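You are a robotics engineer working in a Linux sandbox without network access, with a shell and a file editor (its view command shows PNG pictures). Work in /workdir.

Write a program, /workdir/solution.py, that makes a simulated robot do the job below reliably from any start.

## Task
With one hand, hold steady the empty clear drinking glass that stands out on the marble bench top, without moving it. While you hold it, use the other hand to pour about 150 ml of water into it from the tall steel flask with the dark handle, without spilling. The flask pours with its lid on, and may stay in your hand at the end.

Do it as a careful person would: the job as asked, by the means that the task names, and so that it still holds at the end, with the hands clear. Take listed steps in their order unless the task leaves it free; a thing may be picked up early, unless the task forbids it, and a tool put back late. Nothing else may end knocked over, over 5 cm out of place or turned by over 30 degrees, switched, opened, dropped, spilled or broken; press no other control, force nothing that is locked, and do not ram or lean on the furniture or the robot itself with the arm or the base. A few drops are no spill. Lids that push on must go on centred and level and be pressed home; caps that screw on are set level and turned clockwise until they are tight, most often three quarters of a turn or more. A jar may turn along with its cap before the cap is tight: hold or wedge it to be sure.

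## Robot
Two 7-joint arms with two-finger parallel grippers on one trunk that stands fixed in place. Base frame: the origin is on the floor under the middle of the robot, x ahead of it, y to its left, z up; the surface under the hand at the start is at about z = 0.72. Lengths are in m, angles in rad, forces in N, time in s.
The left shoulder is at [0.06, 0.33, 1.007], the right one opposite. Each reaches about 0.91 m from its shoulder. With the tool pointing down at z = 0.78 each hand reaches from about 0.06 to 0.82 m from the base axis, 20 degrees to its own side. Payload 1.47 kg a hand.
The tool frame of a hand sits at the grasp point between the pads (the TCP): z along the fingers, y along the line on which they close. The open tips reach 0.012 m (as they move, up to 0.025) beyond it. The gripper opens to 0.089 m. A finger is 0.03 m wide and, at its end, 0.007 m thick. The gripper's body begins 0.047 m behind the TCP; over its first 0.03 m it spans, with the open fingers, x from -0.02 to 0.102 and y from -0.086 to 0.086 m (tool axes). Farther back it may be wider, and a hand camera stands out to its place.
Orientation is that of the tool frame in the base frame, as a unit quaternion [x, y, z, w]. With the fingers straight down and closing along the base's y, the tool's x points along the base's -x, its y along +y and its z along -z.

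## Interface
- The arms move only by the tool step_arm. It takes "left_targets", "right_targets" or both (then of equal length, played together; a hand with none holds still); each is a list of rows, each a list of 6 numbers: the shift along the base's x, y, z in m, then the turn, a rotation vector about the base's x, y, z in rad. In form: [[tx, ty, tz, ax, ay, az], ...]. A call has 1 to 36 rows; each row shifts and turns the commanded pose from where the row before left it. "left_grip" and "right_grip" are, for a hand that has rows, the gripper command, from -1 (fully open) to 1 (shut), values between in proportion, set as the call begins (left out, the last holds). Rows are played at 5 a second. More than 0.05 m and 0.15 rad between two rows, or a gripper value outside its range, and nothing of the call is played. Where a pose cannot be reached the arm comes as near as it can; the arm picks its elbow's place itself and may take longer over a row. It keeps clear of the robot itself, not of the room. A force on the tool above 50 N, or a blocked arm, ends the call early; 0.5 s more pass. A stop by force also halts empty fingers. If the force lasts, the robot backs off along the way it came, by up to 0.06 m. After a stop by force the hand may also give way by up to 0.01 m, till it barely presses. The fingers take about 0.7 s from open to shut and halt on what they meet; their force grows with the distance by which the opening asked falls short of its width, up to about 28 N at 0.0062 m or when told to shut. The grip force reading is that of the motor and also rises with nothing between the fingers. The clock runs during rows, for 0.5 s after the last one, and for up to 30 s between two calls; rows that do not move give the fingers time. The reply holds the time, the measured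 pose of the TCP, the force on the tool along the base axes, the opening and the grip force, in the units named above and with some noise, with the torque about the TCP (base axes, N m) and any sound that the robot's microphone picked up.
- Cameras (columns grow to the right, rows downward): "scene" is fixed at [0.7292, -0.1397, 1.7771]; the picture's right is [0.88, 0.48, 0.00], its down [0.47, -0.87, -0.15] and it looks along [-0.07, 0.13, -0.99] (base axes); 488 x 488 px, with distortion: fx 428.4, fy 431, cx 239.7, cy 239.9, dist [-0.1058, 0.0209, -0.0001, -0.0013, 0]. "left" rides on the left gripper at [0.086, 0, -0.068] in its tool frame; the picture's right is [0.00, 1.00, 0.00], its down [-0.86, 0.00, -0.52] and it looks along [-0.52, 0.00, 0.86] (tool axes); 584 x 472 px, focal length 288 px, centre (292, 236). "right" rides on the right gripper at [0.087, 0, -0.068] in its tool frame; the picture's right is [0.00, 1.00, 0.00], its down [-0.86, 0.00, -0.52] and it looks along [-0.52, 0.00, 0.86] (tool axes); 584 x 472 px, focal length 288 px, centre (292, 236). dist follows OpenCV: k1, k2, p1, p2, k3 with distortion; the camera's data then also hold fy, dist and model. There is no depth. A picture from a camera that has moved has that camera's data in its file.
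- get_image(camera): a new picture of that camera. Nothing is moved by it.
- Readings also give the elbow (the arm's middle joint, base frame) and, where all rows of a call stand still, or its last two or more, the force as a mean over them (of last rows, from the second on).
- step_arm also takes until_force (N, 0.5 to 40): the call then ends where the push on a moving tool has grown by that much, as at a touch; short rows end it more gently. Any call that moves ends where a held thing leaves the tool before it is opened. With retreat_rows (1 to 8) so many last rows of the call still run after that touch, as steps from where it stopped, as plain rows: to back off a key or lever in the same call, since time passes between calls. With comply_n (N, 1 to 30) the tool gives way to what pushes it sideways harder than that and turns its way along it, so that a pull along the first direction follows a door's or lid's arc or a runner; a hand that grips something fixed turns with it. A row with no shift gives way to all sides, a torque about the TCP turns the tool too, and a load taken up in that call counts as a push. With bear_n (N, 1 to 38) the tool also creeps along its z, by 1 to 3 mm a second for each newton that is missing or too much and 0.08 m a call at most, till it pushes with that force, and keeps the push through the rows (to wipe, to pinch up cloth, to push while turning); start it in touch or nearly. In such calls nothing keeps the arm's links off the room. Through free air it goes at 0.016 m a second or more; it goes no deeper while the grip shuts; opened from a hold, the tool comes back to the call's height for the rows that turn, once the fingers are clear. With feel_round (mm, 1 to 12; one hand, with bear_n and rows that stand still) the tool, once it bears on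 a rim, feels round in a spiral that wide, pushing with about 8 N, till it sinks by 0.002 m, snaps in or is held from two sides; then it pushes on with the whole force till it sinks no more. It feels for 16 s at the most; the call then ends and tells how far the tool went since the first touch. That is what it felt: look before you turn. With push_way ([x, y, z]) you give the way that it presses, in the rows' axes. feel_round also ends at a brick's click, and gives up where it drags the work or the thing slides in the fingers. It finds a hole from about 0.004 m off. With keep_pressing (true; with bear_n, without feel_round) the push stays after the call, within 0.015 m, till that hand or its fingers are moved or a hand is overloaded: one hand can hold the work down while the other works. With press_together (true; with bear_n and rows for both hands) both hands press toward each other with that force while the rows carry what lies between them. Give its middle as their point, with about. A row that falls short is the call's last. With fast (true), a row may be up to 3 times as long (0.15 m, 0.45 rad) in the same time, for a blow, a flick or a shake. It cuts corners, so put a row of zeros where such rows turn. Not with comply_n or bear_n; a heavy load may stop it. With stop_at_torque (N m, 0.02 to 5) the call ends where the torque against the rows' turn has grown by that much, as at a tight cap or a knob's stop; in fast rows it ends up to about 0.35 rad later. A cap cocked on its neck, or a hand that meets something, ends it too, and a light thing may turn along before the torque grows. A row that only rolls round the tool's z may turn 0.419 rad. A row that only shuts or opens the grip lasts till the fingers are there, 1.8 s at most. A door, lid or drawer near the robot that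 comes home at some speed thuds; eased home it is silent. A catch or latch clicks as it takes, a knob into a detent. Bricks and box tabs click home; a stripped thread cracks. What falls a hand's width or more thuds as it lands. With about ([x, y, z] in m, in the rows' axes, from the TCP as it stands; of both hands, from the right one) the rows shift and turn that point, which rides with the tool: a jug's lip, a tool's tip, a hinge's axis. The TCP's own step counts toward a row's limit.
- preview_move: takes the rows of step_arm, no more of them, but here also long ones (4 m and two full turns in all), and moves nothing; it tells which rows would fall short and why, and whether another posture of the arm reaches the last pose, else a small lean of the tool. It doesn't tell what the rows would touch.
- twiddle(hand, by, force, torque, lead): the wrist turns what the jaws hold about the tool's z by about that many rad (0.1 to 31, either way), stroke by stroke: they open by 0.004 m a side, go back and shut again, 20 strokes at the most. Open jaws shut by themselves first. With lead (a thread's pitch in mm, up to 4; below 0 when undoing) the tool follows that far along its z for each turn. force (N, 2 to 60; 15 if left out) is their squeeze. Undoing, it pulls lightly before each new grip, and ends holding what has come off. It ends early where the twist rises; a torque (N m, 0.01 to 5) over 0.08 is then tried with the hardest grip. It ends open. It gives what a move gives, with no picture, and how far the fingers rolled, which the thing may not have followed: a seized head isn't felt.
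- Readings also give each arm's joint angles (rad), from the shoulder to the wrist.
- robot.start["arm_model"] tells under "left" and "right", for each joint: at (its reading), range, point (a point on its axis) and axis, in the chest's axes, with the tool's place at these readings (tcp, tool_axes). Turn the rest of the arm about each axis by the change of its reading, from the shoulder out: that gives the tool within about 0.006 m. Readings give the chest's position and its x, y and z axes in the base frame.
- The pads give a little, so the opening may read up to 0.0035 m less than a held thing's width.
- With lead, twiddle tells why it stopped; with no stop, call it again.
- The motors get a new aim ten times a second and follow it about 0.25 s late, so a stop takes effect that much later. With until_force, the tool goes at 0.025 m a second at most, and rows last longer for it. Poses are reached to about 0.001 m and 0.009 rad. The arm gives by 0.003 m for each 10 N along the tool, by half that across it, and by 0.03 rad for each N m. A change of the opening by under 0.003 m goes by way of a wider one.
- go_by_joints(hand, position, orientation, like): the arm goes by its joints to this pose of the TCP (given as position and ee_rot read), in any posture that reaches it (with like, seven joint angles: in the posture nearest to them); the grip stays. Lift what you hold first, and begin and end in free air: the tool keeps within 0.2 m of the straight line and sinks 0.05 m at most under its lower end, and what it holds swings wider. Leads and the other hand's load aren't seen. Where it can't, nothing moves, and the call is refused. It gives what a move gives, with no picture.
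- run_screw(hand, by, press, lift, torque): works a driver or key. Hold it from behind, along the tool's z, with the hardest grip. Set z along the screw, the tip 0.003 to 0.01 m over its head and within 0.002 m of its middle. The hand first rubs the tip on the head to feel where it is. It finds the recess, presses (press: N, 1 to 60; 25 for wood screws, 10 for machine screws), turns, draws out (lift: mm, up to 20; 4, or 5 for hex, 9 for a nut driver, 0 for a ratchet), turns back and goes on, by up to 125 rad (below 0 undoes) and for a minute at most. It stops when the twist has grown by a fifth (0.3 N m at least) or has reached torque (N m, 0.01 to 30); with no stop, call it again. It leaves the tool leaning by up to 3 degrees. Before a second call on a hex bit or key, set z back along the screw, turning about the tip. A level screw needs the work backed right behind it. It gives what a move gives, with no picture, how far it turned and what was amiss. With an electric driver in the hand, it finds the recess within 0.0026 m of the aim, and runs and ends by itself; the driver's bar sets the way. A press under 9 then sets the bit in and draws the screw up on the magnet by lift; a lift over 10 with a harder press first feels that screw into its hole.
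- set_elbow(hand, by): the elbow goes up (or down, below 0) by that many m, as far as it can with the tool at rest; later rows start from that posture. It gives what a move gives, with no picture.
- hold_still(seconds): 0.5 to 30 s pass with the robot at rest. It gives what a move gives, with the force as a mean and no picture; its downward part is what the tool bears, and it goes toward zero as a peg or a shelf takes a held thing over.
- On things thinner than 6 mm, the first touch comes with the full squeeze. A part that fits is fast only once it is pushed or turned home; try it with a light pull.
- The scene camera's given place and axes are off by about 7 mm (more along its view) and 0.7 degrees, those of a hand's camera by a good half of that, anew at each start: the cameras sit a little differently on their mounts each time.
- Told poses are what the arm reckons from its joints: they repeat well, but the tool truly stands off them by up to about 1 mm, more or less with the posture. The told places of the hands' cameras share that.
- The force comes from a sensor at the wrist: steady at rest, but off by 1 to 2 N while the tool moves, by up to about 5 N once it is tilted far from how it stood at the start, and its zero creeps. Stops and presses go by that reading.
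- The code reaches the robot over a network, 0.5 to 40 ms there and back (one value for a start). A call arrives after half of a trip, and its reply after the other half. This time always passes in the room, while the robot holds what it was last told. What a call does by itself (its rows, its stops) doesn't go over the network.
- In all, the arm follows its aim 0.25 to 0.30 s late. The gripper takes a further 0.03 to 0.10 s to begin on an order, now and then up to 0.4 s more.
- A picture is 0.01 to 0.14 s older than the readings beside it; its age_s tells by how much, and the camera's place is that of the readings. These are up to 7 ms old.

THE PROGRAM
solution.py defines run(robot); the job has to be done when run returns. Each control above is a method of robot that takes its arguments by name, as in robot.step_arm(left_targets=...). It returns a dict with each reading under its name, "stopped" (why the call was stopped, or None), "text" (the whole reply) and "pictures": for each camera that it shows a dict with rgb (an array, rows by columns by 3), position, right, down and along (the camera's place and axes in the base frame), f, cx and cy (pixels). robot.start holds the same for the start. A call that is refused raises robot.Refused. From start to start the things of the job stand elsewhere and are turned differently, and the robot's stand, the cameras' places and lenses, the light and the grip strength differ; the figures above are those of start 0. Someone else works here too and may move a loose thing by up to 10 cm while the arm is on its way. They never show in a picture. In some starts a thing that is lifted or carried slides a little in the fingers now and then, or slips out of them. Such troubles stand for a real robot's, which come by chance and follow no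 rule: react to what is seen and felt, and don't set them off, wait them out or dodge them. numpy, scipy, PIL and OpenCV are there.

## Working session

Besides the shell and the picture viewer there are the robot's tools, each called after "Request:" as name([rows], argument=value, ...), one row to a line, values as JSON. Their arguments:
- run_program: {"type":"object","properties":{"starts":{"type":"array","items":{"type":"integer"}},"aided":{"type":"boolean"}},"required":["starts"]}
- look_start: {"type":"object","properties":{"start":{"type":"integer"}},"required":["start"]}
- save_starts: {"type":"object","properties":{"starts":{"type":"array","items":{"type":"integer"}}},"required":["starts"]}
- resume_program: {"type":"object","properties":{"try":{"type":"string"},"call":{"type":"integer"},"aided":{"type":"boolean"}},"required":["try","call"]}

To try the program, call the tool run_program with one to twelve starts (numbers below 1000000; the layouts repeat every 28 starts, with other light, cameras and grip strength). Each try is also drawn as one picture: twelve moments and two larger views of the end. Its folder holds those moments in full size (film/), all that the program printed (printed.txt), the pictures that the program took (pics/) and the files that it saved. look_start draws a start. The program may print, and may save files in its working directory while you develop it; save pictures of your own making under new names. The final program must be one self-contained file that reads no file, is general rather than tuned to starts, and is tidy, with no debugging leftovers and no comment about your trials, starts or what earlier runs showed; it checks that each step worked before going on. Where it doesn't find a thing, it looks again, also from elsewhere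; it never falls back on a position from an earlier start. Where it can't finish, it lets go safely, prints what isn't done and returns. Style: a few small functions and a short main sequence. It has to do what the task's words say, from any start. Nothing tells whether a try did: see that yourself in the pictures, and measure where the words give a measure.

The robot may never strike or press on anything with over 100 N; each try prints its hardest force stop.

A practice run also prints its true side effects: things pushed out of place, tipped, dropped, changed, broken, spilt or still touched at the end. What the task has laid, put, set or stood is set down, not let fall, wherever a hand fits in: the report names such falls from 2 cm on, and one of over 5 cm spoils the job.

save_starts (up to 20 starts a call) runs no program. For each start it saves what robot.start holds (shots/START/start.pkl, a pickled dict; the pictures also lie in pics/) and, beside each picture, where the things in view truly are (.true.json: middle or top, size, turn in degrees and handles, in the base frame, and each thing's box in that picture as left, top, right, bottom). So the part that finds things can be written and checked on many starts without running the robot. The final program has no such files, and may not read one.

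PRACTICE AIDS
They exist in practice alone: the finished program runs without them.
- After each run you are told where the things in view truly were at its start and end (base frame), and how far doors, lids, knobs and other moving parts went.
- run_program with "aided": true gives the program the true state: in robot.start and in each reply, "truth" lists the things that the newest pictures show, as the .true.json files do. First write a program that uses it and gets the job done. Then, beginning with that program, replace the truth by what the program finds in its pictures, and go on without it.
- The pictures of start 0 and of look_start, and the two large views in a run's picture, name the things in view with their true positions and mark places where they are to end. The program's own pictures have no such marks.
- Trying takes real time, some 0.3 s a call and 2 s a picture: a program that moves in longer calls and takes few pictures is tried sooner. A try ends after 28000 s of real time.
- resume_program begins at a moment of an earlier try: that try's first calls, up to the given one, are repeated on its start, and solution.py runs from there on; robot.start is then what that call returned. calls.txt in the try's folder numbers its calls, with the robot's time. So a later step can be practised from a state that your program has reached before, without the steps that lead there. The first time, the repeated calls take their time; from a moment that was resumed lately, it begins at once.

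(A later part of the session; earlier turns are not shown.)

View /workdir/runs/032_start1010/film.png

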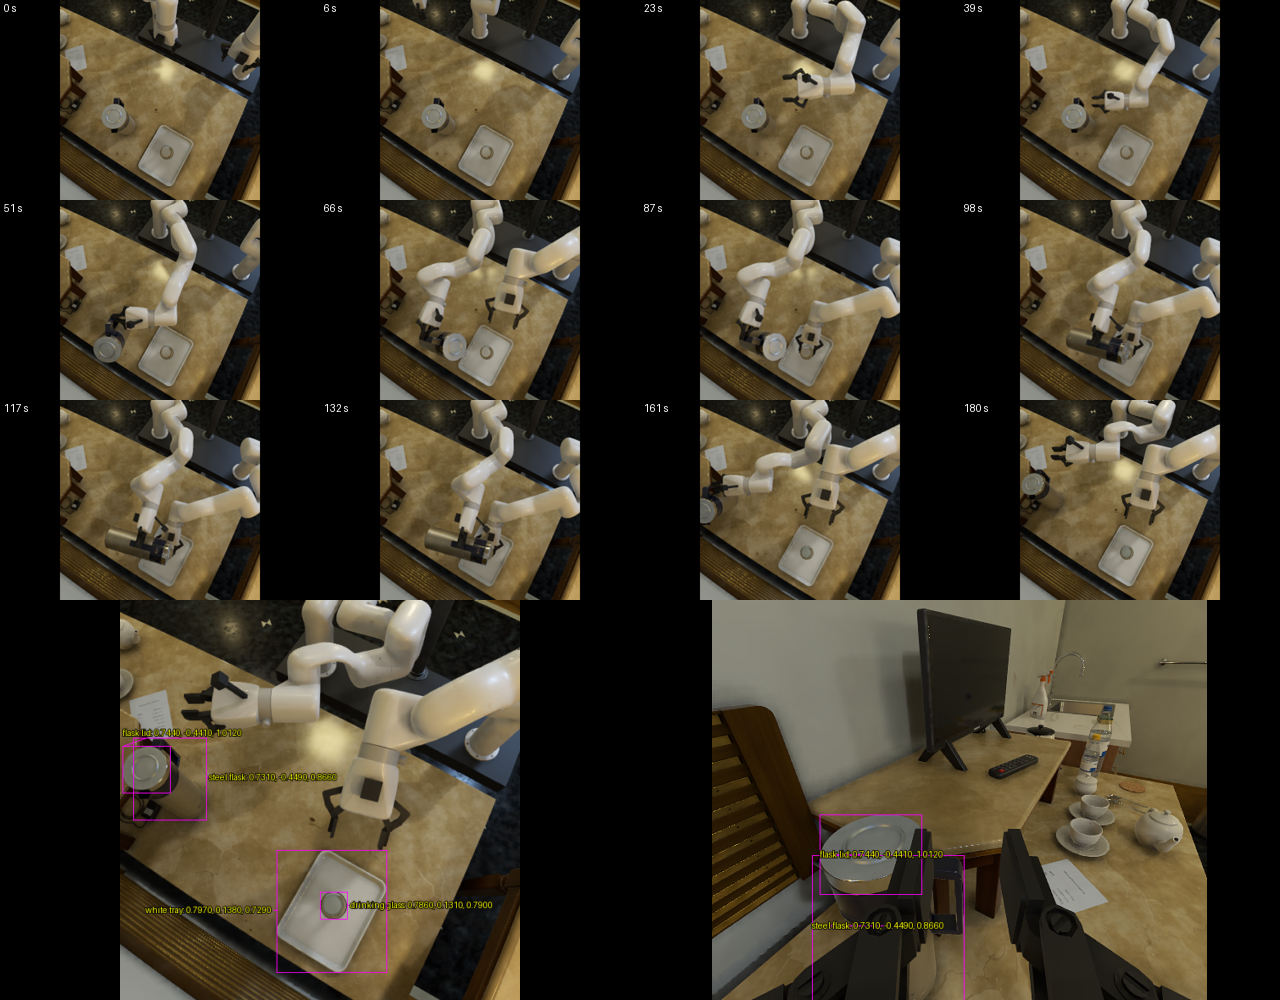

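Request:
run_program(starts=[1020,1021,1022,1023,1024,1025,1026,1027])

```text
start 1020: the program ran to its end; ended at 274 s after 146 calls; force stops 0; side effects: none; picture: runs/033_start1020/film.png
truly, at the start (base frame, m): drinking glass middle [0.719, 0.081, 0.79], turned -90.0 degrees; steel flask middle [0.833, -0.154, 0.866], turned 55.0 degrees
truly, at the end (base frame, m): drinking glass middle [0.719, 0.079, 0.79], turned -90.0 degrees; steel flask middle [0.507, -0.123, 0.866], turned -16.0 degrees; flask lid middle [0.492, -0.118, 1.012], turned -16.0 degrees; white tray middle [0.73, 0.088, 0.729], turned -90.0 degrees
Poured about 145 ml.

start 1021: the program ran to its end; ended at 244 s after 146 calls; force stops 0; side effects: none; picture: runs/033_start1021/film.png
truly, at the start (base frame, m): drinking glass middle [0.736, -0.04, 0.79], turned -90.0 degrees; steel flask middle [0.606, -0.279, 0.866], turned -133.0 degrees; flask lid middle [0.617, -0.267, 1.012], turned -133.0 degrees
truly, at the end (base frame, m): drinking glass middle [0.738, -0.038, 0.79], turned -89.0 degrees; steel flask middle [0.573, -0.299, 0.866], turned -155.0 degrees; flask lid middle [0.587, -0.292, 1.012], turned -155.0 degrees; white tray middle [0.747, -0.033, 0.729], turned -90.0 degrees
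Trouble: the flask has slipped in the fingers.
Poured about 159 ml.

start 1022: the program ran to its end; ended at 241 s after 137 calls; force stops 0; side effects: none; picture: runs/033_start1022/film.png
truly, at the start (base frame, m): drinking glass middle [0.613, 0.031, 0.79], turned -90.0 degrees; steel flask middle [0.616, -0.227, 0.866], turned 55.0 degrees; flask lid middle [0.607, -0.24, 1.012], turned 55.0 degrees; white tray middle [0.624, 0.038, 0.729], turned -90.0 degrees
truly, at the end (base frame, m): drinking glass middle [0.613, 0.031, 0.79], turned -90.0 degrees; steel flask middle [0.507, -0.198, 0.866], turned -18.0 degrees; flask lid middle [0.492, -0.194, 1.012], turned -18.0 degrees; white tray middle [0.624, 0.038, 0.729], turned -90.0 degrees
Poured about 153 ml.

start 1023: the program ran to its end; ended at 184 s after 123 calls; force stops 0; side effects: none; picture: runs/033_start1023/film.png
truly, at the start (base frame, m): drinking glass middle [0.778, 0.081, 0.79], turned -90.0 degrees; steel flask middle [0.611, -0.158, 0.866], turned -53.0 degrees; flask lid middle [0.602, -0.146, 1.012], turned -53.0 degrees
truly, at the end (base frame, m): drinking glass middle [0.778, 0.081, 0.79], turned -90.0 degrees; steel flask middle [0.615, -0.152, 0.866], turned -56.0 degrees; flask lid middle [0.606, -0.139, 1.012], turned -56.0 degrees; white tray middle [0.789, 0.088, 0.729], turned -90.0 degrees
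Poured about 155 ml.

start 1024: the program ran to its end; ended at 244 s after 137 calls; force stops 0; side effects: none; picture: runs/033_start1024/film.png
truly, at the start (base frame, m): drinking glass middle [0.686, 0.041, 0.79], turned -90.0 degrees; steel flask middle [0.7, -0.232, 0.866], turned 41.0 degrees; flask lid middle [0.688, -0.242, 1.012], turned 41.0 degrees
truly, at the end (base frame, m): drinking glass middle [0.685, 0.04, 0.79], turned -91.0 degrees; steel flask middle [0.518, -0.2, 0.866], turned -18.0 degrees; flask lid middle [0.503, -0.196, 1.012], turned -18.0 degrees; white tray middle [0.697, 0.048, 0.729], turned -90.0 degrees
truly, parts that move: right dressing table drawer slides from 0 (shut) to 280 (open) mm: 0 at the start, 0 to 0 on the way, 0 at the end
Poured about 141 ml.

start 1025: the program ran to its end; ended at 178 s after 115 calls; force stops 0; side effects: none; picture: runs/033_start1025/film.png
truly, at the start (base frame, m): drinking glass middle [0.8, 0.081, 0.79], turned -90.0 degrees; steel flask middle [0.729, -0.239, 0.866], turned -71.0 degrees; flask lid middle [0.724, -0.224, 1.012], turned -71.0 degrees
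truly, at the end (base frame, m): drinking glass middle [0.8, 0.081, 0.79], turned -90.0 degrees; steel flask middle [0.73, -0.237, 0.866], turned -72.0 degrees; flask lid middle [0.725, -0.222, 1.012], turned -72.0 degrees; white tray middle [0.811, 0.088, 0.729], turned -90.0 degrees
Poured about 143 ml.

start 1026: the program ran to its end; ended at 179 s after 110 calls; force stops 0; side effects: none; picture: runs/033_start1026/film.png
truly, at the start (base frame, m): drinking glass middle [0.571, 0.081, 0.79], turned -90.0 degrees; steel flask middle [0.601, -0.292, 0.866], turned -176.0 degrees; flask lid middle [0.616, -0.291, 1.012], turned -176.0 degrees
truly, at the end (base frame, m): drinking glass middle [0.571, 0.081, 0.79], turned -90.0 degrees; steel flask middle [0.569, -0.361, 0.866], turned 179.0 degrees; flask lid middle [0.585, -0.361, 1.012], turned 179.0 degrees; white tray middle [0.582, 0.088, 0.729], turned -90.0 degrees
Poured about 141 ml.

start 1027: the program ran to its end; ended at 235 s after 140 calls; force stops 0; side effects: none; picture: runs/033_start1027/film.png
truly, at the start (base frame, m): drinking glass middle [0.773, 0.031, 0.79], turned -90.0 degrees; steel flask middle [0.611, -0.27, 0.866], turned -87.0 degrees; flask lid middle [0.61, -0.254, 1.012], turned -87.0 degrees
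truly, at the end (base frame, m): drinking glass middle [0.773, 0.031, 0.79], turned -90.0 degrees; steel flask middle [0.664, -0.372, 0.866], turned -92.0 degrees; flask lid middle [0.665, -0.356, 1.012], turned -92.0 degrees; white tray middle [0.784, 0.038, 0.729], turned -90.0 degrees
Poured about 142 ml.
```

Request:
run_program(starts=[1028,1029,1030,1031,1032,1033,1034,1035])

```text
start 1028: the program ran to its end; ended at 238 s after 135 calls; force stops 0; side effects: none; picture: runs/034_start1028/film.png
truly, at the start (base frame, m): drinking glass middle [0.619, 0.131, 0.79], turned -90.0 degrees; steel flask middle [0.809, -0.115, 0.866], turned 116.0 degrees
truly, at the end (base frame, m): drinking glass middle [0.619, 0.131, 0.79], turned -90.0 degrees; steel flask middle [0.411, -0.437, 0.866], turned 166.0 degrees; flask lid middle [0.426, -0.44, 1.012], turned 166.0 degrees; white tray middle [0.63, 0.138, 0.729], turned -90.0 degrees
Poured about 139 ml.

start 1029: the program ran to its end; ended at 271 s after 142 calls; force stops 0; side effects: none; picture: runs/034_start1029/film.png
truly, at the start (base frame, m): drinking glass middle [0.736, -0.117, 0.79], turned -90.0 degrees; steel flask middle [0.66, -0.349, 0.866], turned -74.0 degrees; flask lid middle [0.656, -0.334, 1.012], turned -74.0 degrees
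truly, at the end (base frame, m): drinking glass middle [0.736, -0.118, 0.79], turned -90.0 degrees; steel flask middle [0.663, -0.369, 0.866], turned -122.0 degrees; flask lid middle [0.671, -0.356, 1.012], turned -122.0 degrees; white tray middle [0.747, -0.11, 0.729], turned -90.0 degrees
Poured about 141 ml.

start 1030: the program ran to its end; ended at 242 s after 147 calls; force stops 0; side effects: none; picture: runs/034_start1030/film.png
truly, at the start (base frame, m): drinking glass middle [0.686, 0.062, 0.79], turned -90.0 degrees; steel flask middle [0.659, -0.281, 0.866], turned 154.0 degrees; right dressing table drawer middle [0.632, 0.74, 0.946], slid to 0.0 (shut 0.0, open 0.28); flask lid middle [0.673, -0.288, 1.012], turned 154.0 degrees; face cloth middle [0.65, 0.92, 1.039], its own corners [[0.494, 1.061, 1.038], [0.509, 0.764, 1.038], [0.803, 0.778, 1.038], [0.792, 1.074, 1.038]], 100% lying open
truly, at the end (base frame, m): drinking glass middle [0.686, 0.063, 0.79], turned -90.0 degrees; steel flask middle [0.409, -0.439, 0.866], turned 165.0 degrees; flask lid middle [0.424, -0.443, 1.012], turned 165.0 degrees; white tray middle [0.697, 0.069, 0.729], turned -90.0 degrees
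truly, parts that move: right dressing table drawer slides from 0 (shut) to 280 (open) mm: 0 at the start, 0 to 0 on the way, 0 at the end
Poured about 149 ml.

start 1031: the program ran to its end; ended at 235 s after 138 calls; force stops 0; side effects: none; picture: runs/034_start1031/film.png
truly, at the start (base frame, m): drinking glass middle [0.605, 0.081, 0.79], turned -90.0 degrees; steel flask middle [0.743, -0.132, 0.866], turned 171.0 degrees; flask lid middle [0.758, -0.134, 1.012], turned 171.0 degrees
truly, at the end (base frame, m): drinking glass middle [0.605, 0.081, 0.79], turned -90.0 degrees; steel flask middle [0.479, -0.441, 0.866], turned 163.0 degrees; flask lid middle [0.494, -0.445, 1.012], turned 163.0 degrees; white tray middle [0.616, 0.088, 0.729], turned -90.0 degrees
Poured about 158 ml.

start 1032: the program ran to its end; ended at 122 s after 37 calls; force stops 0; side effects: flask tipped; flask/cap was dropped, not set down; picture: runs/034_start1032/film.png
truly, at the start (base frame, m): drinking glass middle [0.67, 0.031, 0.79], turned -90.0 degrees; steel flask middle [0.644, -0.332, 0.866], turned -74.0 degrees; flask lid middle [0.64, -0.317, 1.012], turned -74.0 degrees
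truly, at the end (base frame, m): drinking glass middle [0.67, 0.031, 0.79], turned -90.0 degrees; steel flask middle [0.599, -0.482, 0.803], turned -123.0 degrees; flask lid middle [0.527, -0.594, 0.866], turned -123.0 degrees
Trouble: the flask is not to be seen.
Trouble: the flask is not to be seen.
Trouble: the flask is not to be seen.
Not done: only about 0 of the 150 ml are poured.

start 1033: the program ran to its end; ended at 231 s after 136 calls; force stops 0; side effects: none; picture: runs/034_start1033/film.png
truly, at the start (base frame, m): drinking glass middle [0.686, 0.057, 0.79], turned -90.0 degrees; steel flask middle [0.624, -0.198, 0.866], turned 137.0 degrees; flask lid middle [0.635, -0.208, 1.012], turned 137.0 degrees
truly, at the end (base frame, m): drinking glass middle [0.686, 0.057, 0.79], turned -90.0 degrees; steel flask middle [0.409, -0.441, 0.866], turned 164.0 degrees; flask lid middle [0.423, -0.445, 1.012], turned 164.0 degrees; white tray middle [0.697, 0.064, 0.729], turned -90.0 degrees
truly, parts that move: right dressing table drawer slides from 0 (shut) to 280 (open) mm: 0 at the start, 0 to 0 on the way, 0 at the end
Poured about 142 ml.

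start 1034: the program ran to its end; ended at 189 s after 123 calls; force stops 0; side effects: none; picture: runs/034_start1034/film.png
truly, at the start (base frame, m): drinking glass middle [0.776, 0.081, 0.79], turned -90.0 degrees; steel flask middle [0.65, -0.279, 0.866], turned -64.0 degrees; flask lid middle [0.643, -0.265, 1.012], turned -64.0 degrees
truly, at the end (base frame, m): drinking glass middle [0.776, 0.081, 0.79], turned -90.0 degrees; steel flask middle [0.654, -0.279, 0.866], turned -67.0 degrees; flask lid middle [0.648, -0.264, 1.012], turned -67.0 degrees; white tray middle [0.787, 0.088, 0.729], turned -90.0 degrees
truly, parts that move: red key of the remote control slides from 0 (shut) to 1 (open) mm: -0 at the start, -0 to -0 on the way, -0 at the end
Poured about 145 ml.

start 1035: the program ran to its end; ended at 417 s after 187 calls; force stops 0; side effects: none; picture: runs/034_start1035/film.png
truly, at the start (base frame, m): drinking glass middle [0.776, 0.031, 0.79], turned -90.0 degrees; steel flask middle [0.721, -0.23, 0.866], turned 114.0 degrees; flask lid middle [0.727, -0.244, 1.012], turned 114.0 degrees
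truly, at the end (base frame, m): drinking glass middle [0.775, 0.03, 0.79], turned -90.0 degrees; steel flask middle [0.729, -0.448, 0.866], turned -151.0 degrees; flask lid middle [0.742, -0.441, 1.012], turned -151.0 degrees; white tray middle [0.787, 0.038, 0.729], turned -90.0 degrees
truly, parts that move: right dressing table drawer slides from 0 (shut) to 280 (open) mm: 0 at the start, 0 to 0 on the way, 0 at the end
Poured about 138 ml.
```

View /workdir/runs/034_start1032/film.png

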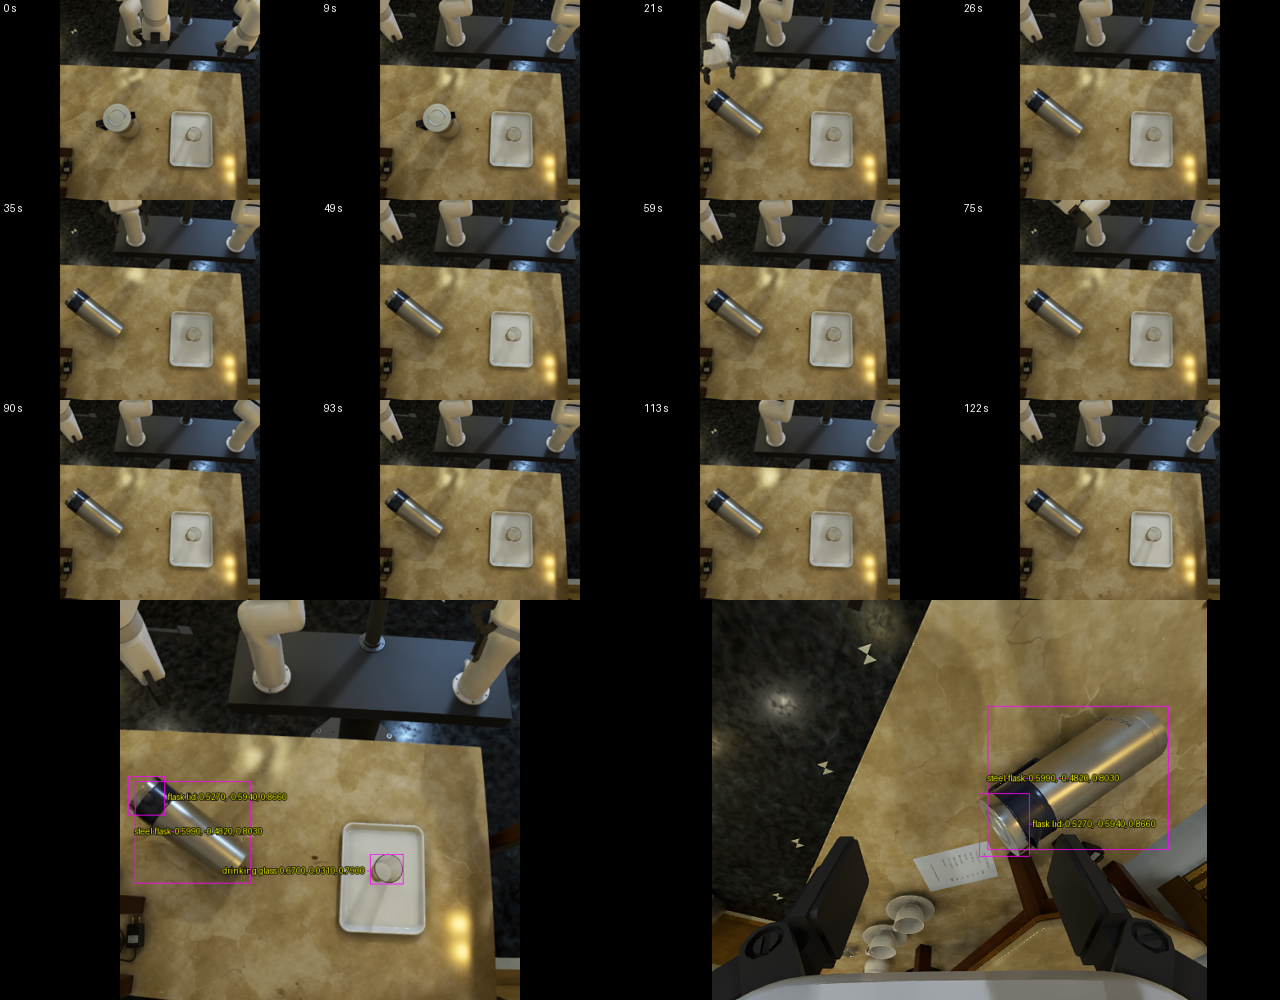

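```bash
cd /workdir/runs; cut -c1-300 034_start1032/calls.txt; ls 034_start1032/pics 034_start1032/film | grep png
```

```text
1 2.7 s go_by_joints
2 4.4 s go_by_joints
3 4.4 s get_image
4 9.2 s get_image
5 14.2 s go_by_joints
6 15.6 s go_by_joints
7 16.9 s go_by_joints
8 20.7 s go_by_joints
9 20.7 s get_image
10 24.7 s go_by_joints
11 25.8 s go_by_joints
12 25.8 s get_image
13 34.9 s go_by_joints
14 34.9 s get_image
15 42.5 s go_by_joints
16 44.9 s go_by_joints
17 48.6 s go_by_joints
18 48.6 s get_image
19 56.2 s go_by_joints
20 59.1 s go_by_joints
21 59.1 s get_image
22 67.9 s go_by_joints
23 67.9 s get_image
24 74.9 s go_by_joints
25 77.9 s go_by_joints
26 82.5 s go_by_joints
27 82.5 s get_image
28 90.1 s go_by_joints
29 93.0 s go_by_joints
30 93.0 s get_image
31 104.8 s go_by_joints
32 104.8 s get_image
33 113.3 s go_by_joints
34 116.5 s go_by_joints
35 117.4 s go_by_joints
36 122.0 s go_by_joints
37 122.0 s get_image
00_0s.png
01_9s.png
02_21s.png
03_26s.png
04_35s.png
05_49s.png
06_59s.png
07_75s.png
08_90s.png
09_93s.png
10_113s.png
11_122s.png
000_left.png
000_right.png
000_scene.png
003_scene.png
004_scene.png
011_right.png
015_scene.png
018_right.png
024_left.png
028_scene.png
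031_right.png
037_left.png
041_scene.png
044_right.png
051_left.png
```

```bash
cd /workdir; ls; ls runs | tail -20; cat runs/034_start1032/calls.txt | head -30; cat runs/034_start1032/printed.txt; ls runs/034_start1032 runs/034_start1032/film
```

```text
dev
pics
runs
shots
solution.py
start0
032_start1016
032_start1017
032_start1018
032_start1019
033_start1020
033_start1021
033_start1022
033_start1023
033_start1024
033_start1025
033_start1026
033_start1027
034_start1028
034_start1029
034_start1030
034_start1031
034_start1032
034_start1033
034_start1034
034_start1035
1 2.7 s go_by_joints
2 4.4 s go_by_joints
3 4.4 s get_image
4 9.2 s get_image
5 14.2 s go_by_joints
6 15.6 s go_by_joints
7 16.9 s go_by_joints
8 20.7 s go_by_joints
9 20.7 s get_image
10 24.7 s go_by_joints
11 25.8 s go_by_joints
12 25.8 s get_image
13 34.9 s go_by_joints
14 34.9 s get_image
15 42.5 s go_by_joints
16 44.9 s go_by_joints
17 48.6 s go_by_joints
18 48.6 s get_image
19 56.2 s go_by_joints
20 59.1 s go_by_joints
21 59.1 s get_image
22 67.9 s go_by_joints
23 67.9 s get_image
24 74.9 s go_by_joints
25 77.9 s go_by_joints
26 82.5 s go_by_joints
27 82.5 s get_image
28 90.1 s go_by_joints
29 93.0 s go_by_joints
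30 93.0 s get_image
Trouble: the flask is not to be seen.
Trouble: the flask is not to be seen.
Trouble: the flask is not to be seen.
Not done: only about 0 of the 150 ml are poured.
runs/034_start1032:
calls.txt
film
film.png
pics
printed.txt
solution.py

runs/034_start1032/film:
00_0s.png
01_9s.png
02_21s.png
03_26s.png
04_35s.png
05_49s.png
06_59s.png
07_75s.png
08_90s.png
09_93s.png
10_113s.png
11_122s.png
```

```bash
cd /workdir/dev; cat mk.sh; cat p1_geom.py; cat dbg.py
```

```text
cat p1_geom.py p2_plan.py p4_see.py p3_hand.py p5_job.py > lib.py
case "$1" in
 dev) cat lib.py dbg.py $2 > ../solution.py;;
 final) cp lib.py ../solution.py;;
esac
"""Hold the drinking glass with the left hand and pour 150 ml into it from the flask with the right.

Flask and glass are found by their outlines and measured again as a hand closes in. The flask is held
by the outer bar of its handle, one finger through the loop, so that a roll of the wrist pours. Where
the handle can't be taken that way, or slides in the fingers, the flask is stood anew and taken again.
The amount is read from the water level in the left hand's camera and checked by the flask's weight.
At the end the flask is stood on the bench and both hands draw back.
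"""
from collections import namedtuple
from itertools import repeat

import cv2
import numpy as np
from scipy import ndimage
from scipy.spatial.transform import Rotation

DEG = np.pi / 180
UP = np.array([0.0, 0.0, 1.0])
BENCH_Z, TRAY_Z = 0.72, 0.724

# The flask in its own frame: origin under its axis, x toward the handle.
BODY_RADIUS, LID_RADIUS, LID_TOP = 0.056, 0.058, 0.3115
BAR_X, BAR_THICKNESS = 0.1005, 0.010
SPOUT = np.array([-0.074, 0.0, 0.29])
FLASK_BALLS = np.array([[0, 0, z, 0.062] for z in np.linspace(0.04, 0.28, 6)]
                       + [[0.088, 0, z, 0.026] for z in (0.16, 0.21, 0.265)] + [[-0.06, 0, 0.28, 0.02]])

# The glass in its own frame: origin under its axis.
GLASS_HEIGHT, GLASS_FLOOR, GLASS_WALL, RIM_RADIUS, FOOT_RADIUS = 0.132, 0.012, 0.002, 0.0355, 0.028
GLASS_BALLS = np.array([[0, 0, z, 0.042] for z in (0.03, 0.07, 0.11)])

# Boxes (low corner, high corner) that the arms keep out of, wide enough for any stand of the robot.
ROOM = np.array([
    [[0.18, -2.0, 0.0], [2.0, 0.5, BENCH_Z + 0.005]],  # bench
    [[1.01, -2.0, 0.0], [2.0, 2.0, 3.0]],  # wall
    [[0.44, 0.365, 0.0], [2.0, 2.0, 1.04]],  # dressing table
    [[0.55, 0.5, 0.0], [2.0, 2.0, 3.0]],  # things on it
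    [[0.70, -2.0, 0.0], [2.0, -0.51, 0.97]],  # television stand
    [[0.60, -2.0, 0.0], [2.0, -0.60, 0.97]],
    [[0.75, -2.0, 0.0], [2.0, -0.70, 3.0]],  # television
    [[0.40, -2.0, 0.0], [2.0, -0.75, 0.85]],  # cup
    [[-1.0, -0.04, 0.0], [-0.07, 0.04, 3.0]],  # the robot's mast
    [[-1.0, -0.6, 0.0], [0.2, 0.6, 0.75]],  # the robot's plate
])


class Trouble(Exception):
    """A step did not work."""


# ---------------------------------------------------------------- geometry

def unit(v):
    return np.asarray(v, float) / np.linalg.norm(v, axis=-1, keepdims=True)


def heading(angle):
    return np.array([np.cos(angle), np.sin(angle), 0.0])


def turn(vector):
    return Rotation.from_rotvec(vector).as_matrix()


def rotvec(R):
    return Rotation.from_matrix(R).as_rotvec()


def frame(R, p):
    T = np.eye(4)
    T[:3, :3], T[:3, 3] = R, p
    return T


def standing(x, y, yaw=0.0, z=BENCH_Z):
    return frame(turn(UP * yaw), [x, y, z])


def yaw_of(T):
    return np.arctan2(-T[0, 1], T[1, 1])


def tilt_of(flask):
    return np.arctan2(flask[2, 0], flask[2, 2])


def wrapped(angle):
    return (angle + np.pi) % (2 * np.pi) - np.pi


def placed(T, points):
    return np.asarray(points) @ T[:3, :3].T + T[:3, 3]


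def placed_balls(T, balls):
    return np.column_stack([placed(T, balls[:, :3]), balls[:, 3]])


def shifted(T, shift):
    return frame(T[:3, :3], T[:3, 3] + shift)


def backed(T, distance):
    return shifted(T, -distance * T[:3, 2])


def tipped(flask, angle, about):
    """The flask tipped toward its spout round one of its own points."""
    R = turn([0, -angle, 0])
    return flask @ frame(R, about - R @ about)


def tool_axes(yaw, pitch, camera_up=True):
    z = heading(yaw) * np.cos(pitch) - UP * np.sin(pitch)
    x = (heading(yaw) * np.sin(pitch) + UP * np.cos(pitch)) * (1 if camera_up else -1)
    return np.column_stack([x, np.cross(z, x), z])


def difference(A, B):
    """Shift and rotation vector that take pose A to pose B."""
    return B[:3, 3] - A[:3, 3], rotvec(B[:3, :3] @ A[:3, :3].T)


def near(A, B, distance, angle):
    shift, twist = difference(A, B)
    return np.linalg.norm(shift) < distance and np.linalg.norm(twist) < angle


def densify(poses, step=0.04, angle=0.15):
    dense = [poses[0]]
    for A, B in zip(poses, poses[1:]):
        shift, twist = difference(A, B)
        n = int(max(np.linalg.norm(shift) / step, np.linalg.norm(twist) / angle)) + 1
        dense += [frame(turn(twist * k / n) @ A[:3, :3], A[:3, 3] + shift * k / n) for k in range(1, n + 1)]
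    return dense


def ball_gap(balls, others):
    """Least clearance between each set of balls (..., n, 4) and the other balls (m, 4)."""
    if not len(others):
        return np.full(balls.shape[:-2], np.inf)
    apart = np.linalg.norm(balls[..., None, :3] - others[:, :3], axis=-1)
    return (apart - others[:, 3] - balls[..., None, 3]).min((-2, -1))


def box_gap(balls, boxes):
    centres = balls[..., None, :3]
    outside = np.maximum(boxes[:, 0] - centres, centres - boxes[:, 1]).clip(0)
    return (np.linalg.norm(outside, axis=-1) - balls[..., None, 3]).min((-2, -1))


# ---------------------------------------------------------------- arm model

# Ways along a chain of poses: first and last postures, and the ease (0 to 1) of each, which is the
# least of its margins from joint stops, singularities and obstacles.
Ways = namedtuple("Ways", "first last ease")
GOOD_EASE, FAIR_EASE, LEAST_EASE = 0.7, 0.3, 0.1


class Arm:
    """Kinematics and clearance of one arm, for many postures (rows of Q) at once."""

    LINKS = 12  # the first balls cover the arm, the rest the gripper
    TOOL_BALLS = np.array([
        [0, 0, -0.247, 0.052], [0, 0, -0.2, 0.045], [0, 0, -0.155, 0.047], [-0.01, 0, -0.105, 0.05],
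        [0, 0.03, -0.07, 0.03], [0, -0.03, -0.07, 0.03], [0.09, 0, -0.081, 0.022],
        [0, 0.068, -0.062, 0.02], [0, -0.068, -0.062, 0.02], [0, 0.05, -0.005, 0.02], [0, -0.05, -0.005, 0.02]])

    def __init__(self, start, hand):
        model = start["arm_model"][hand]
        chest = frame(np.array(start["chest axes"]).T, start["chest position"])
        self.name = hand
        self.zero, self.posture = np.array(model["at"]), np.array(start[f"{hand}_joint angles"])
        self.chance = np.random.default_rng(0)
        self.missed = []  # postures that the arm would not take
        self.low, self.high = np.array(model["range"]).T
        self.points = placed(chest, model["point"])
        self.axes = unit(model["axis"]) @ chest[:3, :3].T
        self.skews = np.array([np.cross(np.eye(3), axis) for axis in self.axes])
        self.tcp = placed(chest, model["tcp"])
        self.tool = turn(rotvec(chest[:3, :3] @ np.array(model["tool_axes"]).T))
        self.column = np.array([[*(self.points[0] - drop * UP), 0.075] for drop in (0, 0.1, 0.2)])

    def forward(self, Q):
        """Place and axes of the tool, and a point and the direction of each joint's axis."""
        R, t = np.tile(np.eye(3), (len(Q), 1, 1)), np.zeros((len(Q), 3))
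        points, axes = np.empty((len(Q), 7, 3)), np.empty((len(Q), 7, 3))
        for i, K in enumerate(self.skews):
            points[:, i], axes[:, i] = R @ self.points[i] + t, R @ self.axes[i]
            angle = (Q[:, i] - self.zero[i])[:, None, None]
            R = R @ (np.eye(3) + np.sin(angle) * K + (1 - np.cos(angle)) * (K @ K))
            t = points[:, i] - R @ self.points[i]
        return R @ self.tcp + t, R @ self.tool, points, axes

    def solve(self, Q, T, rounds):
        """Least-motion steps toward pose T: postures, which of them got there, their distance from a singularity."""
        for k in range(rounds + 1):
            p, R, points, axes = self.forward(Q)
            twist = 0.5 * np.cross(R.transpose(0, 2, 1), T[:3, :3].T).sum(1)
            miss = np.hstack([T[:3, 3] - p, 0.3 * twist])
            J = np.concatenate([np.cross(axes, p[:, None] - points), 0.3 * axes], 2)
            JJ = J.transpose(0, 2, 1) @ J
            if k < rounds:
                dq = (J @ np.linalg.solve(JJ + 3e-4 * np.eye(6), miss[..., None]))[..., 0]
                Q = np.clip(Q + dq / np.maximum(1, np.abs(dq).max(1, keepdims=True) / 0.4), self.low, self.high)
        reached = (np.linalg.norm(miss, axis=1) < 0.002) & (np.einsum("nij,ij->n", R, T[:3, :3]) > 2.9)
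        return Q, reached, np.sqrt(np.abs(np.linalg.eigvalsh(JJ)[:, 0]))

    def ways_at(self, T):
        """Ways that begin at pose T, in distinct postures."""
        seeds = self.chance.uniform(np.maximum(self.low, -2.8), np.minimum(self.high, 2.8), (300, 7))
        Q, reached, _ = self.solve(np.vstack([self.posture, seeds]), T, 30)
        for missed in self.missed:
            reached &= np.abs(Q - missed).max(1) > 0.4
        Q = Q[reached]
        Q = Q[np.unique(np.round(Q / 0.25), axis=0, return_index=True)[1]]
        return Ways(Q, Q, np.ones(len(Q)))

    def way_on(self):
        """The way that begins in the arm's present posture."""
        return Ways(self.posture[None], self.posture[None], np.ones(1))

    def balls(self, Q):
        p, R, points, axes = self.forward(Q)
        shoulder, upper, elbow, wrist = (points[:, i] for i in (1, 2, 3, 4))
        length = ((elbow - wrist) * axes[:, 4]).sum(1, keepdims=True)
        forearm, bulge, neck = length * axes[:, 4], np.sign(length) * axes[:, 3], np.sign(length) * axes[:, 5]
        links = [((shoulder + upper) / 2, 0.06), (upper, 0.06), (elbow - 0.045 * bulge, 0.06), (elbow + 0.05 * bulge, 0.06),
                 (wrist + 0.9 * forearm + 0.04 * bulge, 0.055), (wrist + 0.7 * forearm + 0.015 * bulge, 0.055),
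                 (wrist + 0.52 * forearm, 0.05), (wrist + 0.28 * forearm + 0.06 * neck, 0.045),
                 (wrist + 0.055 * neck, 0.05), (wrist - 0.035 * neck, 0.05)]
        centres = np.concatenate([np.stack([centre for centre, _ in links], 1),
                                  p[:, None] + self.TOOL_BALLS[:, :3] @ R.transpose(0, 2, 1)], 1)
        radii = np.r_[[radius for _, radius in links], self.TOOL_BALLS[:, 3]]
        return np.concatenate([centres, np.broadcast_to(radii[:, None], (len(Q), len(radii), 1))], 2)

    def berth(self, Q):
        """The arm's balls with the room that the robot keeps between its two arms."""
        balls = self.balls(Q)
        balls[:, :self.LINKS, 3] += 0.02
        return balls

    def gap(self, Q, things, handled=()):
        """Clearance from the room, the arm's own body and things; only the gripper may come near what is handled."""
        balls = self.balls(Q)
        hand, upper = balls[:, self.LINKS:, None], balls[:, None, :5]
        folded = (np.linalg.norm(hand[..., :3] - upper[..., :3], axis=3) - hand[..., 3] - upper[..., 3]).min((1, 2))
        return np.minimum.reduce([box_gap(balls, ROOM), ball_gap(balls[:, 6:], self.column), folded,
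                                  ball_gap(balls, things), ball_gap(balls[:, :self.LINKS], handled)])

    def follow(self, ways, poses, things, handled, ease=1.0):
        """Those of the ways that can go on along the poses; `handled` has the balls of the handled thing at each."""
        first, Q, ease = ways.first, ways.last, np.minimum(ways.ease, ease)
        for T, balls in zip(poses, handled):
            if not len(Q):
                break
            Q, reached, agility = self.solve(Q, T, 3)
            stops = np.minimum(Q - self.low, self.high - Q).min(1)
            ease = np.minimum.reduce([ease, stops / 0.4, agility / 0.06, self.gap(Q, things, balls) / 0.03])
            keep = reached & (ease > 0)
            first, Q, ease = first[keep], Q[keep], ease[keep]
        return Ways(first, Q, ease)

    def handiest(self, Q, ease):
        """Index of a posture that is easy and not far from the present one."""
        return np.argmax(np.minimum(ease, GOOD_EASE) - 0.04 * np.linalg.norm(Q - self.posture, axis=1))

    def route(self, goal, things):
        """Closely spaced postures on a clear way to the goal, or None; two random trees grow till they meet."""
        ends = np.array([self.posture, goal])
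        need, floor = min(0.04, *self.gap(ends, things)) - 0.004, self.forward(ends)[0][:, 2].min() - 0.1

        def line(a, b):
            return np.linspace(a, b, int(np.abs(b - a).max() / 0.05) + 2)

        def clear_part(a, b):
            Q = line(a, b)
            return Q[np.logical_and.accumulate((self.gap(Q, things) > need) & (self.forward(Q)[0][:, 2] > floor))]

        def grow(tree, toward):
            branch = min(tree, key=lambda branch: np.linalg.norm(branch[-1] - toward))
            tree.append(branch + [clear_part(branch[-1], toward)[-1]])
            return tree[-1]

        trees, sample = [[[self.posture]], [[goal]]], goal
        for k in range(600):
            grown = grow(trees[k % 2], sample)
            met = grow(trees[1 - k % 2], grown[-1])
            if np.allclose(grown[-1], met[-1]):
                corners = (grown + met[::-1])[::-1 if k % 2 else 1]
                break
            sample = self.chance.normal(self.posture + self.chance.random() * (goal - self.posture), 0.3 + 0.003 * k)
            sample = sample.clip(self.low + 0.2, self.high - 0.2)
        else:
            return None
        Q = np.vstack([line(a, b) for a, b in zip(corners, corners[1:])])
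        for _ in range(2):
            lines = []
            while len(Q) > 1:
                end = next((k for k in range(len(Q) - 1, 1, -3) if np.allclose(clear_part(Q[0], Q[k])[-1], Q[k])), 1)
                lines, Q = lines + [line(Q[0], Q[end])], Q[end:]
            Q = np.vstack(lines)[::-1]
        return Q

    def plain_stretch(self, route):
        """How far the route runs straight in the joints with the tool close to a straight line."""
        places = self.forward(route)[0]
        for end in range(2, len(route)):
            parts = np.linspace(0, 1, end + 1)[:, None]
            if (np.abs(route[0] + parts * (route[end] - route[0]) - route[:end + 1]).max() > 0.06
                    or np.linalg.norm(places[0] + parts * (places[end] - places[0]) - places[:end + 1], axis=1).max() > 0.1
                    or places[:end, 2].min() < min(places[0, 2], places[end, 2]) - 0.02):
                return end - 1
        return len(route) - 1


# ================================================================ development wrapper
import pickle, time, builtins, traceback
np.set_printoptions(precision=3, suppress=True, linewidth=200)
VERBOSE, LOG, STATE = [], [], {}
def fs(F): return 'None' if F is None else f'({F[0,3]:.3f},{F[1,3]:.3f},{F[2,3]:.3f},y{yaw_of(F)/DEG:.0f},t{tilt_of(F)/DEG:.1f})'
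def say(*a, loud=False):
    line = f"[{STATE['job'].readings['clock']:.0f}] " * ('job' in STATE) + ' '.join(map(str, a)); VERBOSE.append(line)
    if loud: builtins.print(line[:200])
def print(*a): say(*a, loud=True)
def wrap(owner, name, after):
    old = owner[name] if isinstance(owner, dict) else getattr(owner, name)
    def new(*a, **k):
        t = time.time(); r = old(*a, **k); after(r, time.time() - t, *a, **k); return r
    if isinstance(owner, dict): owner[name] = new
    else: setattr(owner, name, new)
def _pl(p):
    if not p: return 'None'
    return f'{type(p).__name__} {p.hand} {p.ease:.2f} ' + (f'way {p.station.way/DEG:.0f}' if isinstance(p, Fetch) else f'{fs(p.target)} sweep {p.sweep/DEG:.0f}')
def _call(r, t, self, control, **k):
    text = self.readings['text']
    odd = [l for l in text.split('\n') if not l.startswith(('left_', 'right_', 'clock', 'chest', 'truth'))]
    if not r or any(w in text for w in ('sound', 'leant', 'slid', 'slip', 'out of reach')):
        expected = 'as much as was asked' in text and self.hold is not None
        say('!!', control, (self.readings['stopped'] or '')[:90], [o[:120] for o in odd[1:4] if not o.startswith('stop')], loud=not expected)
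G_ = globals()
wrap(Job, '__init__', lambda r, t, self, robot: (STATE.update(job=self), say('corr', [h.correction[:3, 3] * 1000 for h in self.hands.values()])))
wrap(Rig, 'call', _call)
wrap(G_, 'locate', lambda r, t, *a, **k: STATE.update(match=r[1]))
wrap(Thing, 'spot', lambda r, t, self, *a: say('spot', self.name, r, fs(self.pose), loud=not r))
wrap(Thing, 'confirm', lambda r, t, self, view, stop: say('confirm', self.name, stop, r, fs(self.pose), f"m{STATE['match']:.2f}", loud=not r))
wrap(G_, 'slide_of', lambda r, t, *a: say(f'slide {r[0]*1000:.1f} m{r[1]:.2f} w', STATE['job'].hold.hand.reading('width'), loud=r[0] > 0.016 and abs(STATE['job'].hold.taken[2, 3] + r[0] - STATE['job'].hold.grasp[2, 3]) > 0.004))
wrap(G_, 'choose_plan', lambda r, t, *a: say('plan', _pl(r), f'{t:.0f}s'))
wrap(G_, 'plan_onward', lambda r, t, *a: say('  on', _pl(r)))
wrap(G_, 'holds_up', lambda r, t, a, b: say('  holds up', r, _pl(a), 'was', _pl(b)))
wrap(G_, 'free_way', lambda r, t, job, st: say('free way', r and round(r / DEG), 'planned', round(st.way / DEG), loud=r != st.way))
wrap(Hand, 'can_follow', lambda r, t, *a: r or say('preview refused', loud=True))
wrap(G_, 'stand_flask', lambda r, t, job, p: say('stood', _pl(p)))
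wrap(G_, 'set_down', lambda r, t, job: say('set down', fs(job.flask.pose)))
wrap(G_, 'close_in', lambda r, t, job, h, th, g: r or say('backed out', th.name, th.lost, loud=True))
wrap(Hand, 'travel', lambda r, t, self, goal, things: say('travel', self.name, r, f'off {np.abs(self.arm.posture - goal).max():.2f}', loud=not r))
_me = Hand.match_elbow
def match_elbow(self, goal):
    q0 = self.arm.posture.copy(); _me(self, goal); q1 = self.arm.posture
    el = self.arm.forward(np.array([q0, q1, goal]))[2][:, 3]
    if np.abs(q0 - goal).max() > 0.12: say('elbow', self.name, f'off {np.abs(q0 - goal).max():.2f} -> {np.abs(q1 - goal).max():.2f}', 'goal', np.round(goal, 2), 'was', np.round(q0, 2), 'elbows', el.round(3).tolist(), 'tool moved', np.round(difference(self.aim, self.pose())[0] * 1000), loud=np.abs(q1 - goal).max() > np.abs(q0 - goal).max() + 0.03)
Hand.match_elbow = match_elbow
wrap(Hold, 'lower', lambda r, t, self, d: say('lowered', fs(self.flask.pose), 'grams', round(STATE['grams'])))
wrap(Hand, 'open_to', lambda r, t, self, o: say('open_to', self.name, o, r, self.reading('grip_force'), self.reading('wrist_force')))
wrap(Hand, 'grams', lambda r, t, self: (STATE.update(grams=r), say('grams', round(r))))
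wrap(Gauge, '__init__', lambda *a: STATE.pop('g0', None))
def _move(r, t, self, poses, *a, **k):
    d, w = difference(poses[-1], self.pose())
    q = self.arm.posture; margin = np.minimum(q - self.arm.low, self.arm.high - q)
    agility = self.arm.solve(q[None], self.pose(), 0)[2][0]
    odd = [l[:200] for l in self.rig.readings['text'].split('\n') if not l.startswith(('left_', 'right_', 'clock', 'chest', 'truth', 'stops so'))]
    say('   move', self.name, r, 'miss', np.round(d * 1000), np.round(w / DEG, 1), 'q', np.round(q, 2), f'stop {margin.argmin()}:{margin.min():.2f} agil {agility:.3f}', *(odd if np.linalg.norm(d) > 0.008 and not self.rig.readings['stopped'] else []))
    if not self.rig.readings['stopped']: STATE['worst'] = max(STATE.get('worst', 0), np.linalg.norm(d))
wrap(Hand, 'move', _move)
wrap(Gauge, 'millilitres', lambda r, t, *a: say(f"tilt {tilt_of(STATE['job'].flask.pose)/DEG:.2f} seen {r:.0f} weighed {STATE.setdefault('g0', STATE['grams']) - STATE['grams']:.0f}"))
_run = run
def run(robot):
    try:
        _run(robot)
        if 'g0' in STATE: builtins.print(f"worst miss {STATE['worst']*1000:.0f}; plans:", ' '.join(l.split()[2] + l.split()[3][0] + l.split()[4] for l in VERBOSE if '] plan ' in l))
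    except Exception:
        say(traceback.format_exc()); raise
    finally:
        open('verbose.txt', 'w').write('\n'.join(VERBOSE))
```

```bash
cd /workdir/dev; cat p3_hand.py
```

```text
# ---------------------------------------------------------------- the robot

FULL_OPENING = 0.089
CLEAR = 0.12  # this far from its grasp, a hand is clear of the thing
PARKED = {"left": np.array([0.0, -0.45, -0.5, 2.03, -0.21, 1.52, -2.37]),
          "right": np.array([0.2, -0.6, -0.5, 2.05, -0.26, 1.58, -2.37])}
LOOKOUT = {"left": frame(tool_axes(-20 * DEG, 30 * DEG), [0.38, 0.15, 1.27]),
           "right": frame(tool_axes(20 * DEG, 30 * DEG), [0.38, -0.25, 1.27])}


class Rig:
    """The robot, its newest readings and its two hands."""

    def __init__(self, robot):
        self.robot, self.readings = robot, robot.start
        self.hands = {name: Hand(self, name) for name in ("left", "right")}
        self.left, self.right = self.hands.values()
        self.arms = {name: hand.arm for name, hand in self.hands.items()}

    def call(self, control, **arguments):
        """Use a control; True unless it was stopped early."""
        try:
            self.readings = getattr(self.robot, control)(**arguments)
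        except self.robot.Refused as refusal:
            raise Trouble(f"{control} was refused: {refusal}") from None
        for hand in self.hands.values():
            hand.arm.posture = hand.reading("joint angles")
        return not self.readings["stopped"]

    def view(self, camera):
        picture = self.robot.get_image(camera=camera)["pictures"][camera]
        return View(picture, self.hands[camera].correction) if camera in self.hands else View(picture)

    def other(self, hand):
        return self.left if hand is self.right else self.right


class Hand:
    def __init__(self, rig, name):
        self.rig, self.name, self.arm = rig, name, Arm(rig.readings, name)
        self.aim, self.parked_balls = self.pose(), self.arm.berth(PARKED[name][None])[0]
        self.correction = camera_correction(rig.readings["pictures"][name], self.aim)
        self.parting = None  # while the hand is at a standing thing: the opening with which to leave it

    def reading(self, key):
        return np.array(self.rig.readings[f"{self.name}_{key}"])

    def pose(self):
        return frame(Rotation.from_quat(self.reading("ee_rot")).as_matrix(), self.reading("position"))

    def balls(self):
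        return self.arm.berth(self.arm.posture[None])[0]

    def grams(self):
        """What the hand bears, after a short rest."""
        self.rig.call("hold_still", seconds=1.0)
        return -self.reading("mean force")[2] / 0.00981

    def rows(self, poses):
        steps = [np.concatenate(difference(A, B)).tolist() for A, B in zip([self.aim, *poses], poses)]
        return {f"{self.name}_targets": steps}

    def can_follow(self, poses):
        return "fall short" not in self.rig.robot.preview_move(**self.rows(poses))["text"]

    def move(self, poses, step=0.02, angle=0.08, **options):
        """Take the tool through the poses; False if it was stopped on the way or fell short."""
        poses = densify([self.aim, *poses], step, angle)
        for first in range(1, len(poses), 36):
            part = poses[first:first + 36]
            free = self.rig.call("step_arm", **self.rows(part), **options)
            on_aim = free and "out of reach" not in self.rig.readings["text"] and near(self.pose(), part[-1], 0.015, 0.1)
            self.aim = part[-1] if on_aim else self.pose()
            if not (free and near(self.aim, part[-1], 0.005, 0.03)):
                return False
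        return True

    def open_to(self, opening):
        """Set the fingers; the width at which they come to rest."""
        grip = 1 - 2 * opening / FULL_OPENING
        self.rig.call("step_arm", **{f"{self.name}_targets": [[0] * 6] * 3, f"{self.name}_grip": grip})
        return self.reading("width")

    def leave(self, opening):
        """Let go of a standing thing and go back the way that leads to it."""
        self.parting, grasp = opening, self.aim
        if self.open_to(opening) > opening - 0.004:
            self.move(approach(grasp)[-2::-1])
        if near(self.pose(), grasp, CLEAR, np.inf):
            raise Trouble(f"the {self.name} hand did not come clear")
        self.parting = None

    def travel(self, goal, things):
        """Bring the empty hand toward a posture by its joints, well round the things; False if it doesn't get there."""
        things, part, arrived = np.vstack([things + (0, 0, 0, 0.05), self.rig.other(self).balls()]), 1.0, False
        for _ in range(12):
            route = None if arrived else self.arm.route(goal, things)
            if route is None:
                break
            leg = route[max(1, int(part * self.arm.plain_stretch(route)))]
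            places, axes = self.arm.forward(leg[None])[:2]
            try:
                free = self.rig.call("go_by_joints", hand=self.name, position=places[0].tolist(), like=leg.tolist(),
                                     orientation=Rotation.from_matrix(axes[0]).as_quat().tolist())
            except Trouble:
                part = self.arm.chance.uniform(0.2, 0.7)
                continue
            self.aim, part, arrived = frame(axes[0], places[0]) if free else self.pose(), 1.0, np.allclose(leg, goal)
            if not free:
                raise Trouble(f"the {self.name} arm met something")
        if arrived:
            self.match_elbow(goal)
        if np.abs(self.arm.posture - goal).max() > 0.25:
            self.arm.missed.append(goal)
        return arrived

    def match_elbow(self, goal):
        """With the tool at rest, bring the elbow to the height that it has in the posture aimed at."""
        height, wanted = self.arm.forward(np.array([self.arm.posture, goal]))[2][:, 3, 2]
        if 0.12 < np.abs(self.arm.posture - goal).max() < 1 and abs(wanted - height) > 0.005:
            self.rig.call("set_elbow", hand=self.name, by=float(wanted - height))

    def park(self, things):
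        parked = self.arm.forward(PARKED[self.name][None])[0][0]
        if np.linalg.norm(self.pose()[:3, 3] - parked) > 0.05:
            self.travel(PARKED[self.name], things)

    def look_out(self, things):
        """Hold the camera high over the bench; False if it doesn't get there."""
        ways = self.arm.follow(self.arm.ways_at(LOOKOUT[self.name]), [LOOKOUT[self.name]], things, [()])
        return len(ways.ease) and self.travel(ways.first[self.arm.handiest(ways.first, ways.ease)], things)
```

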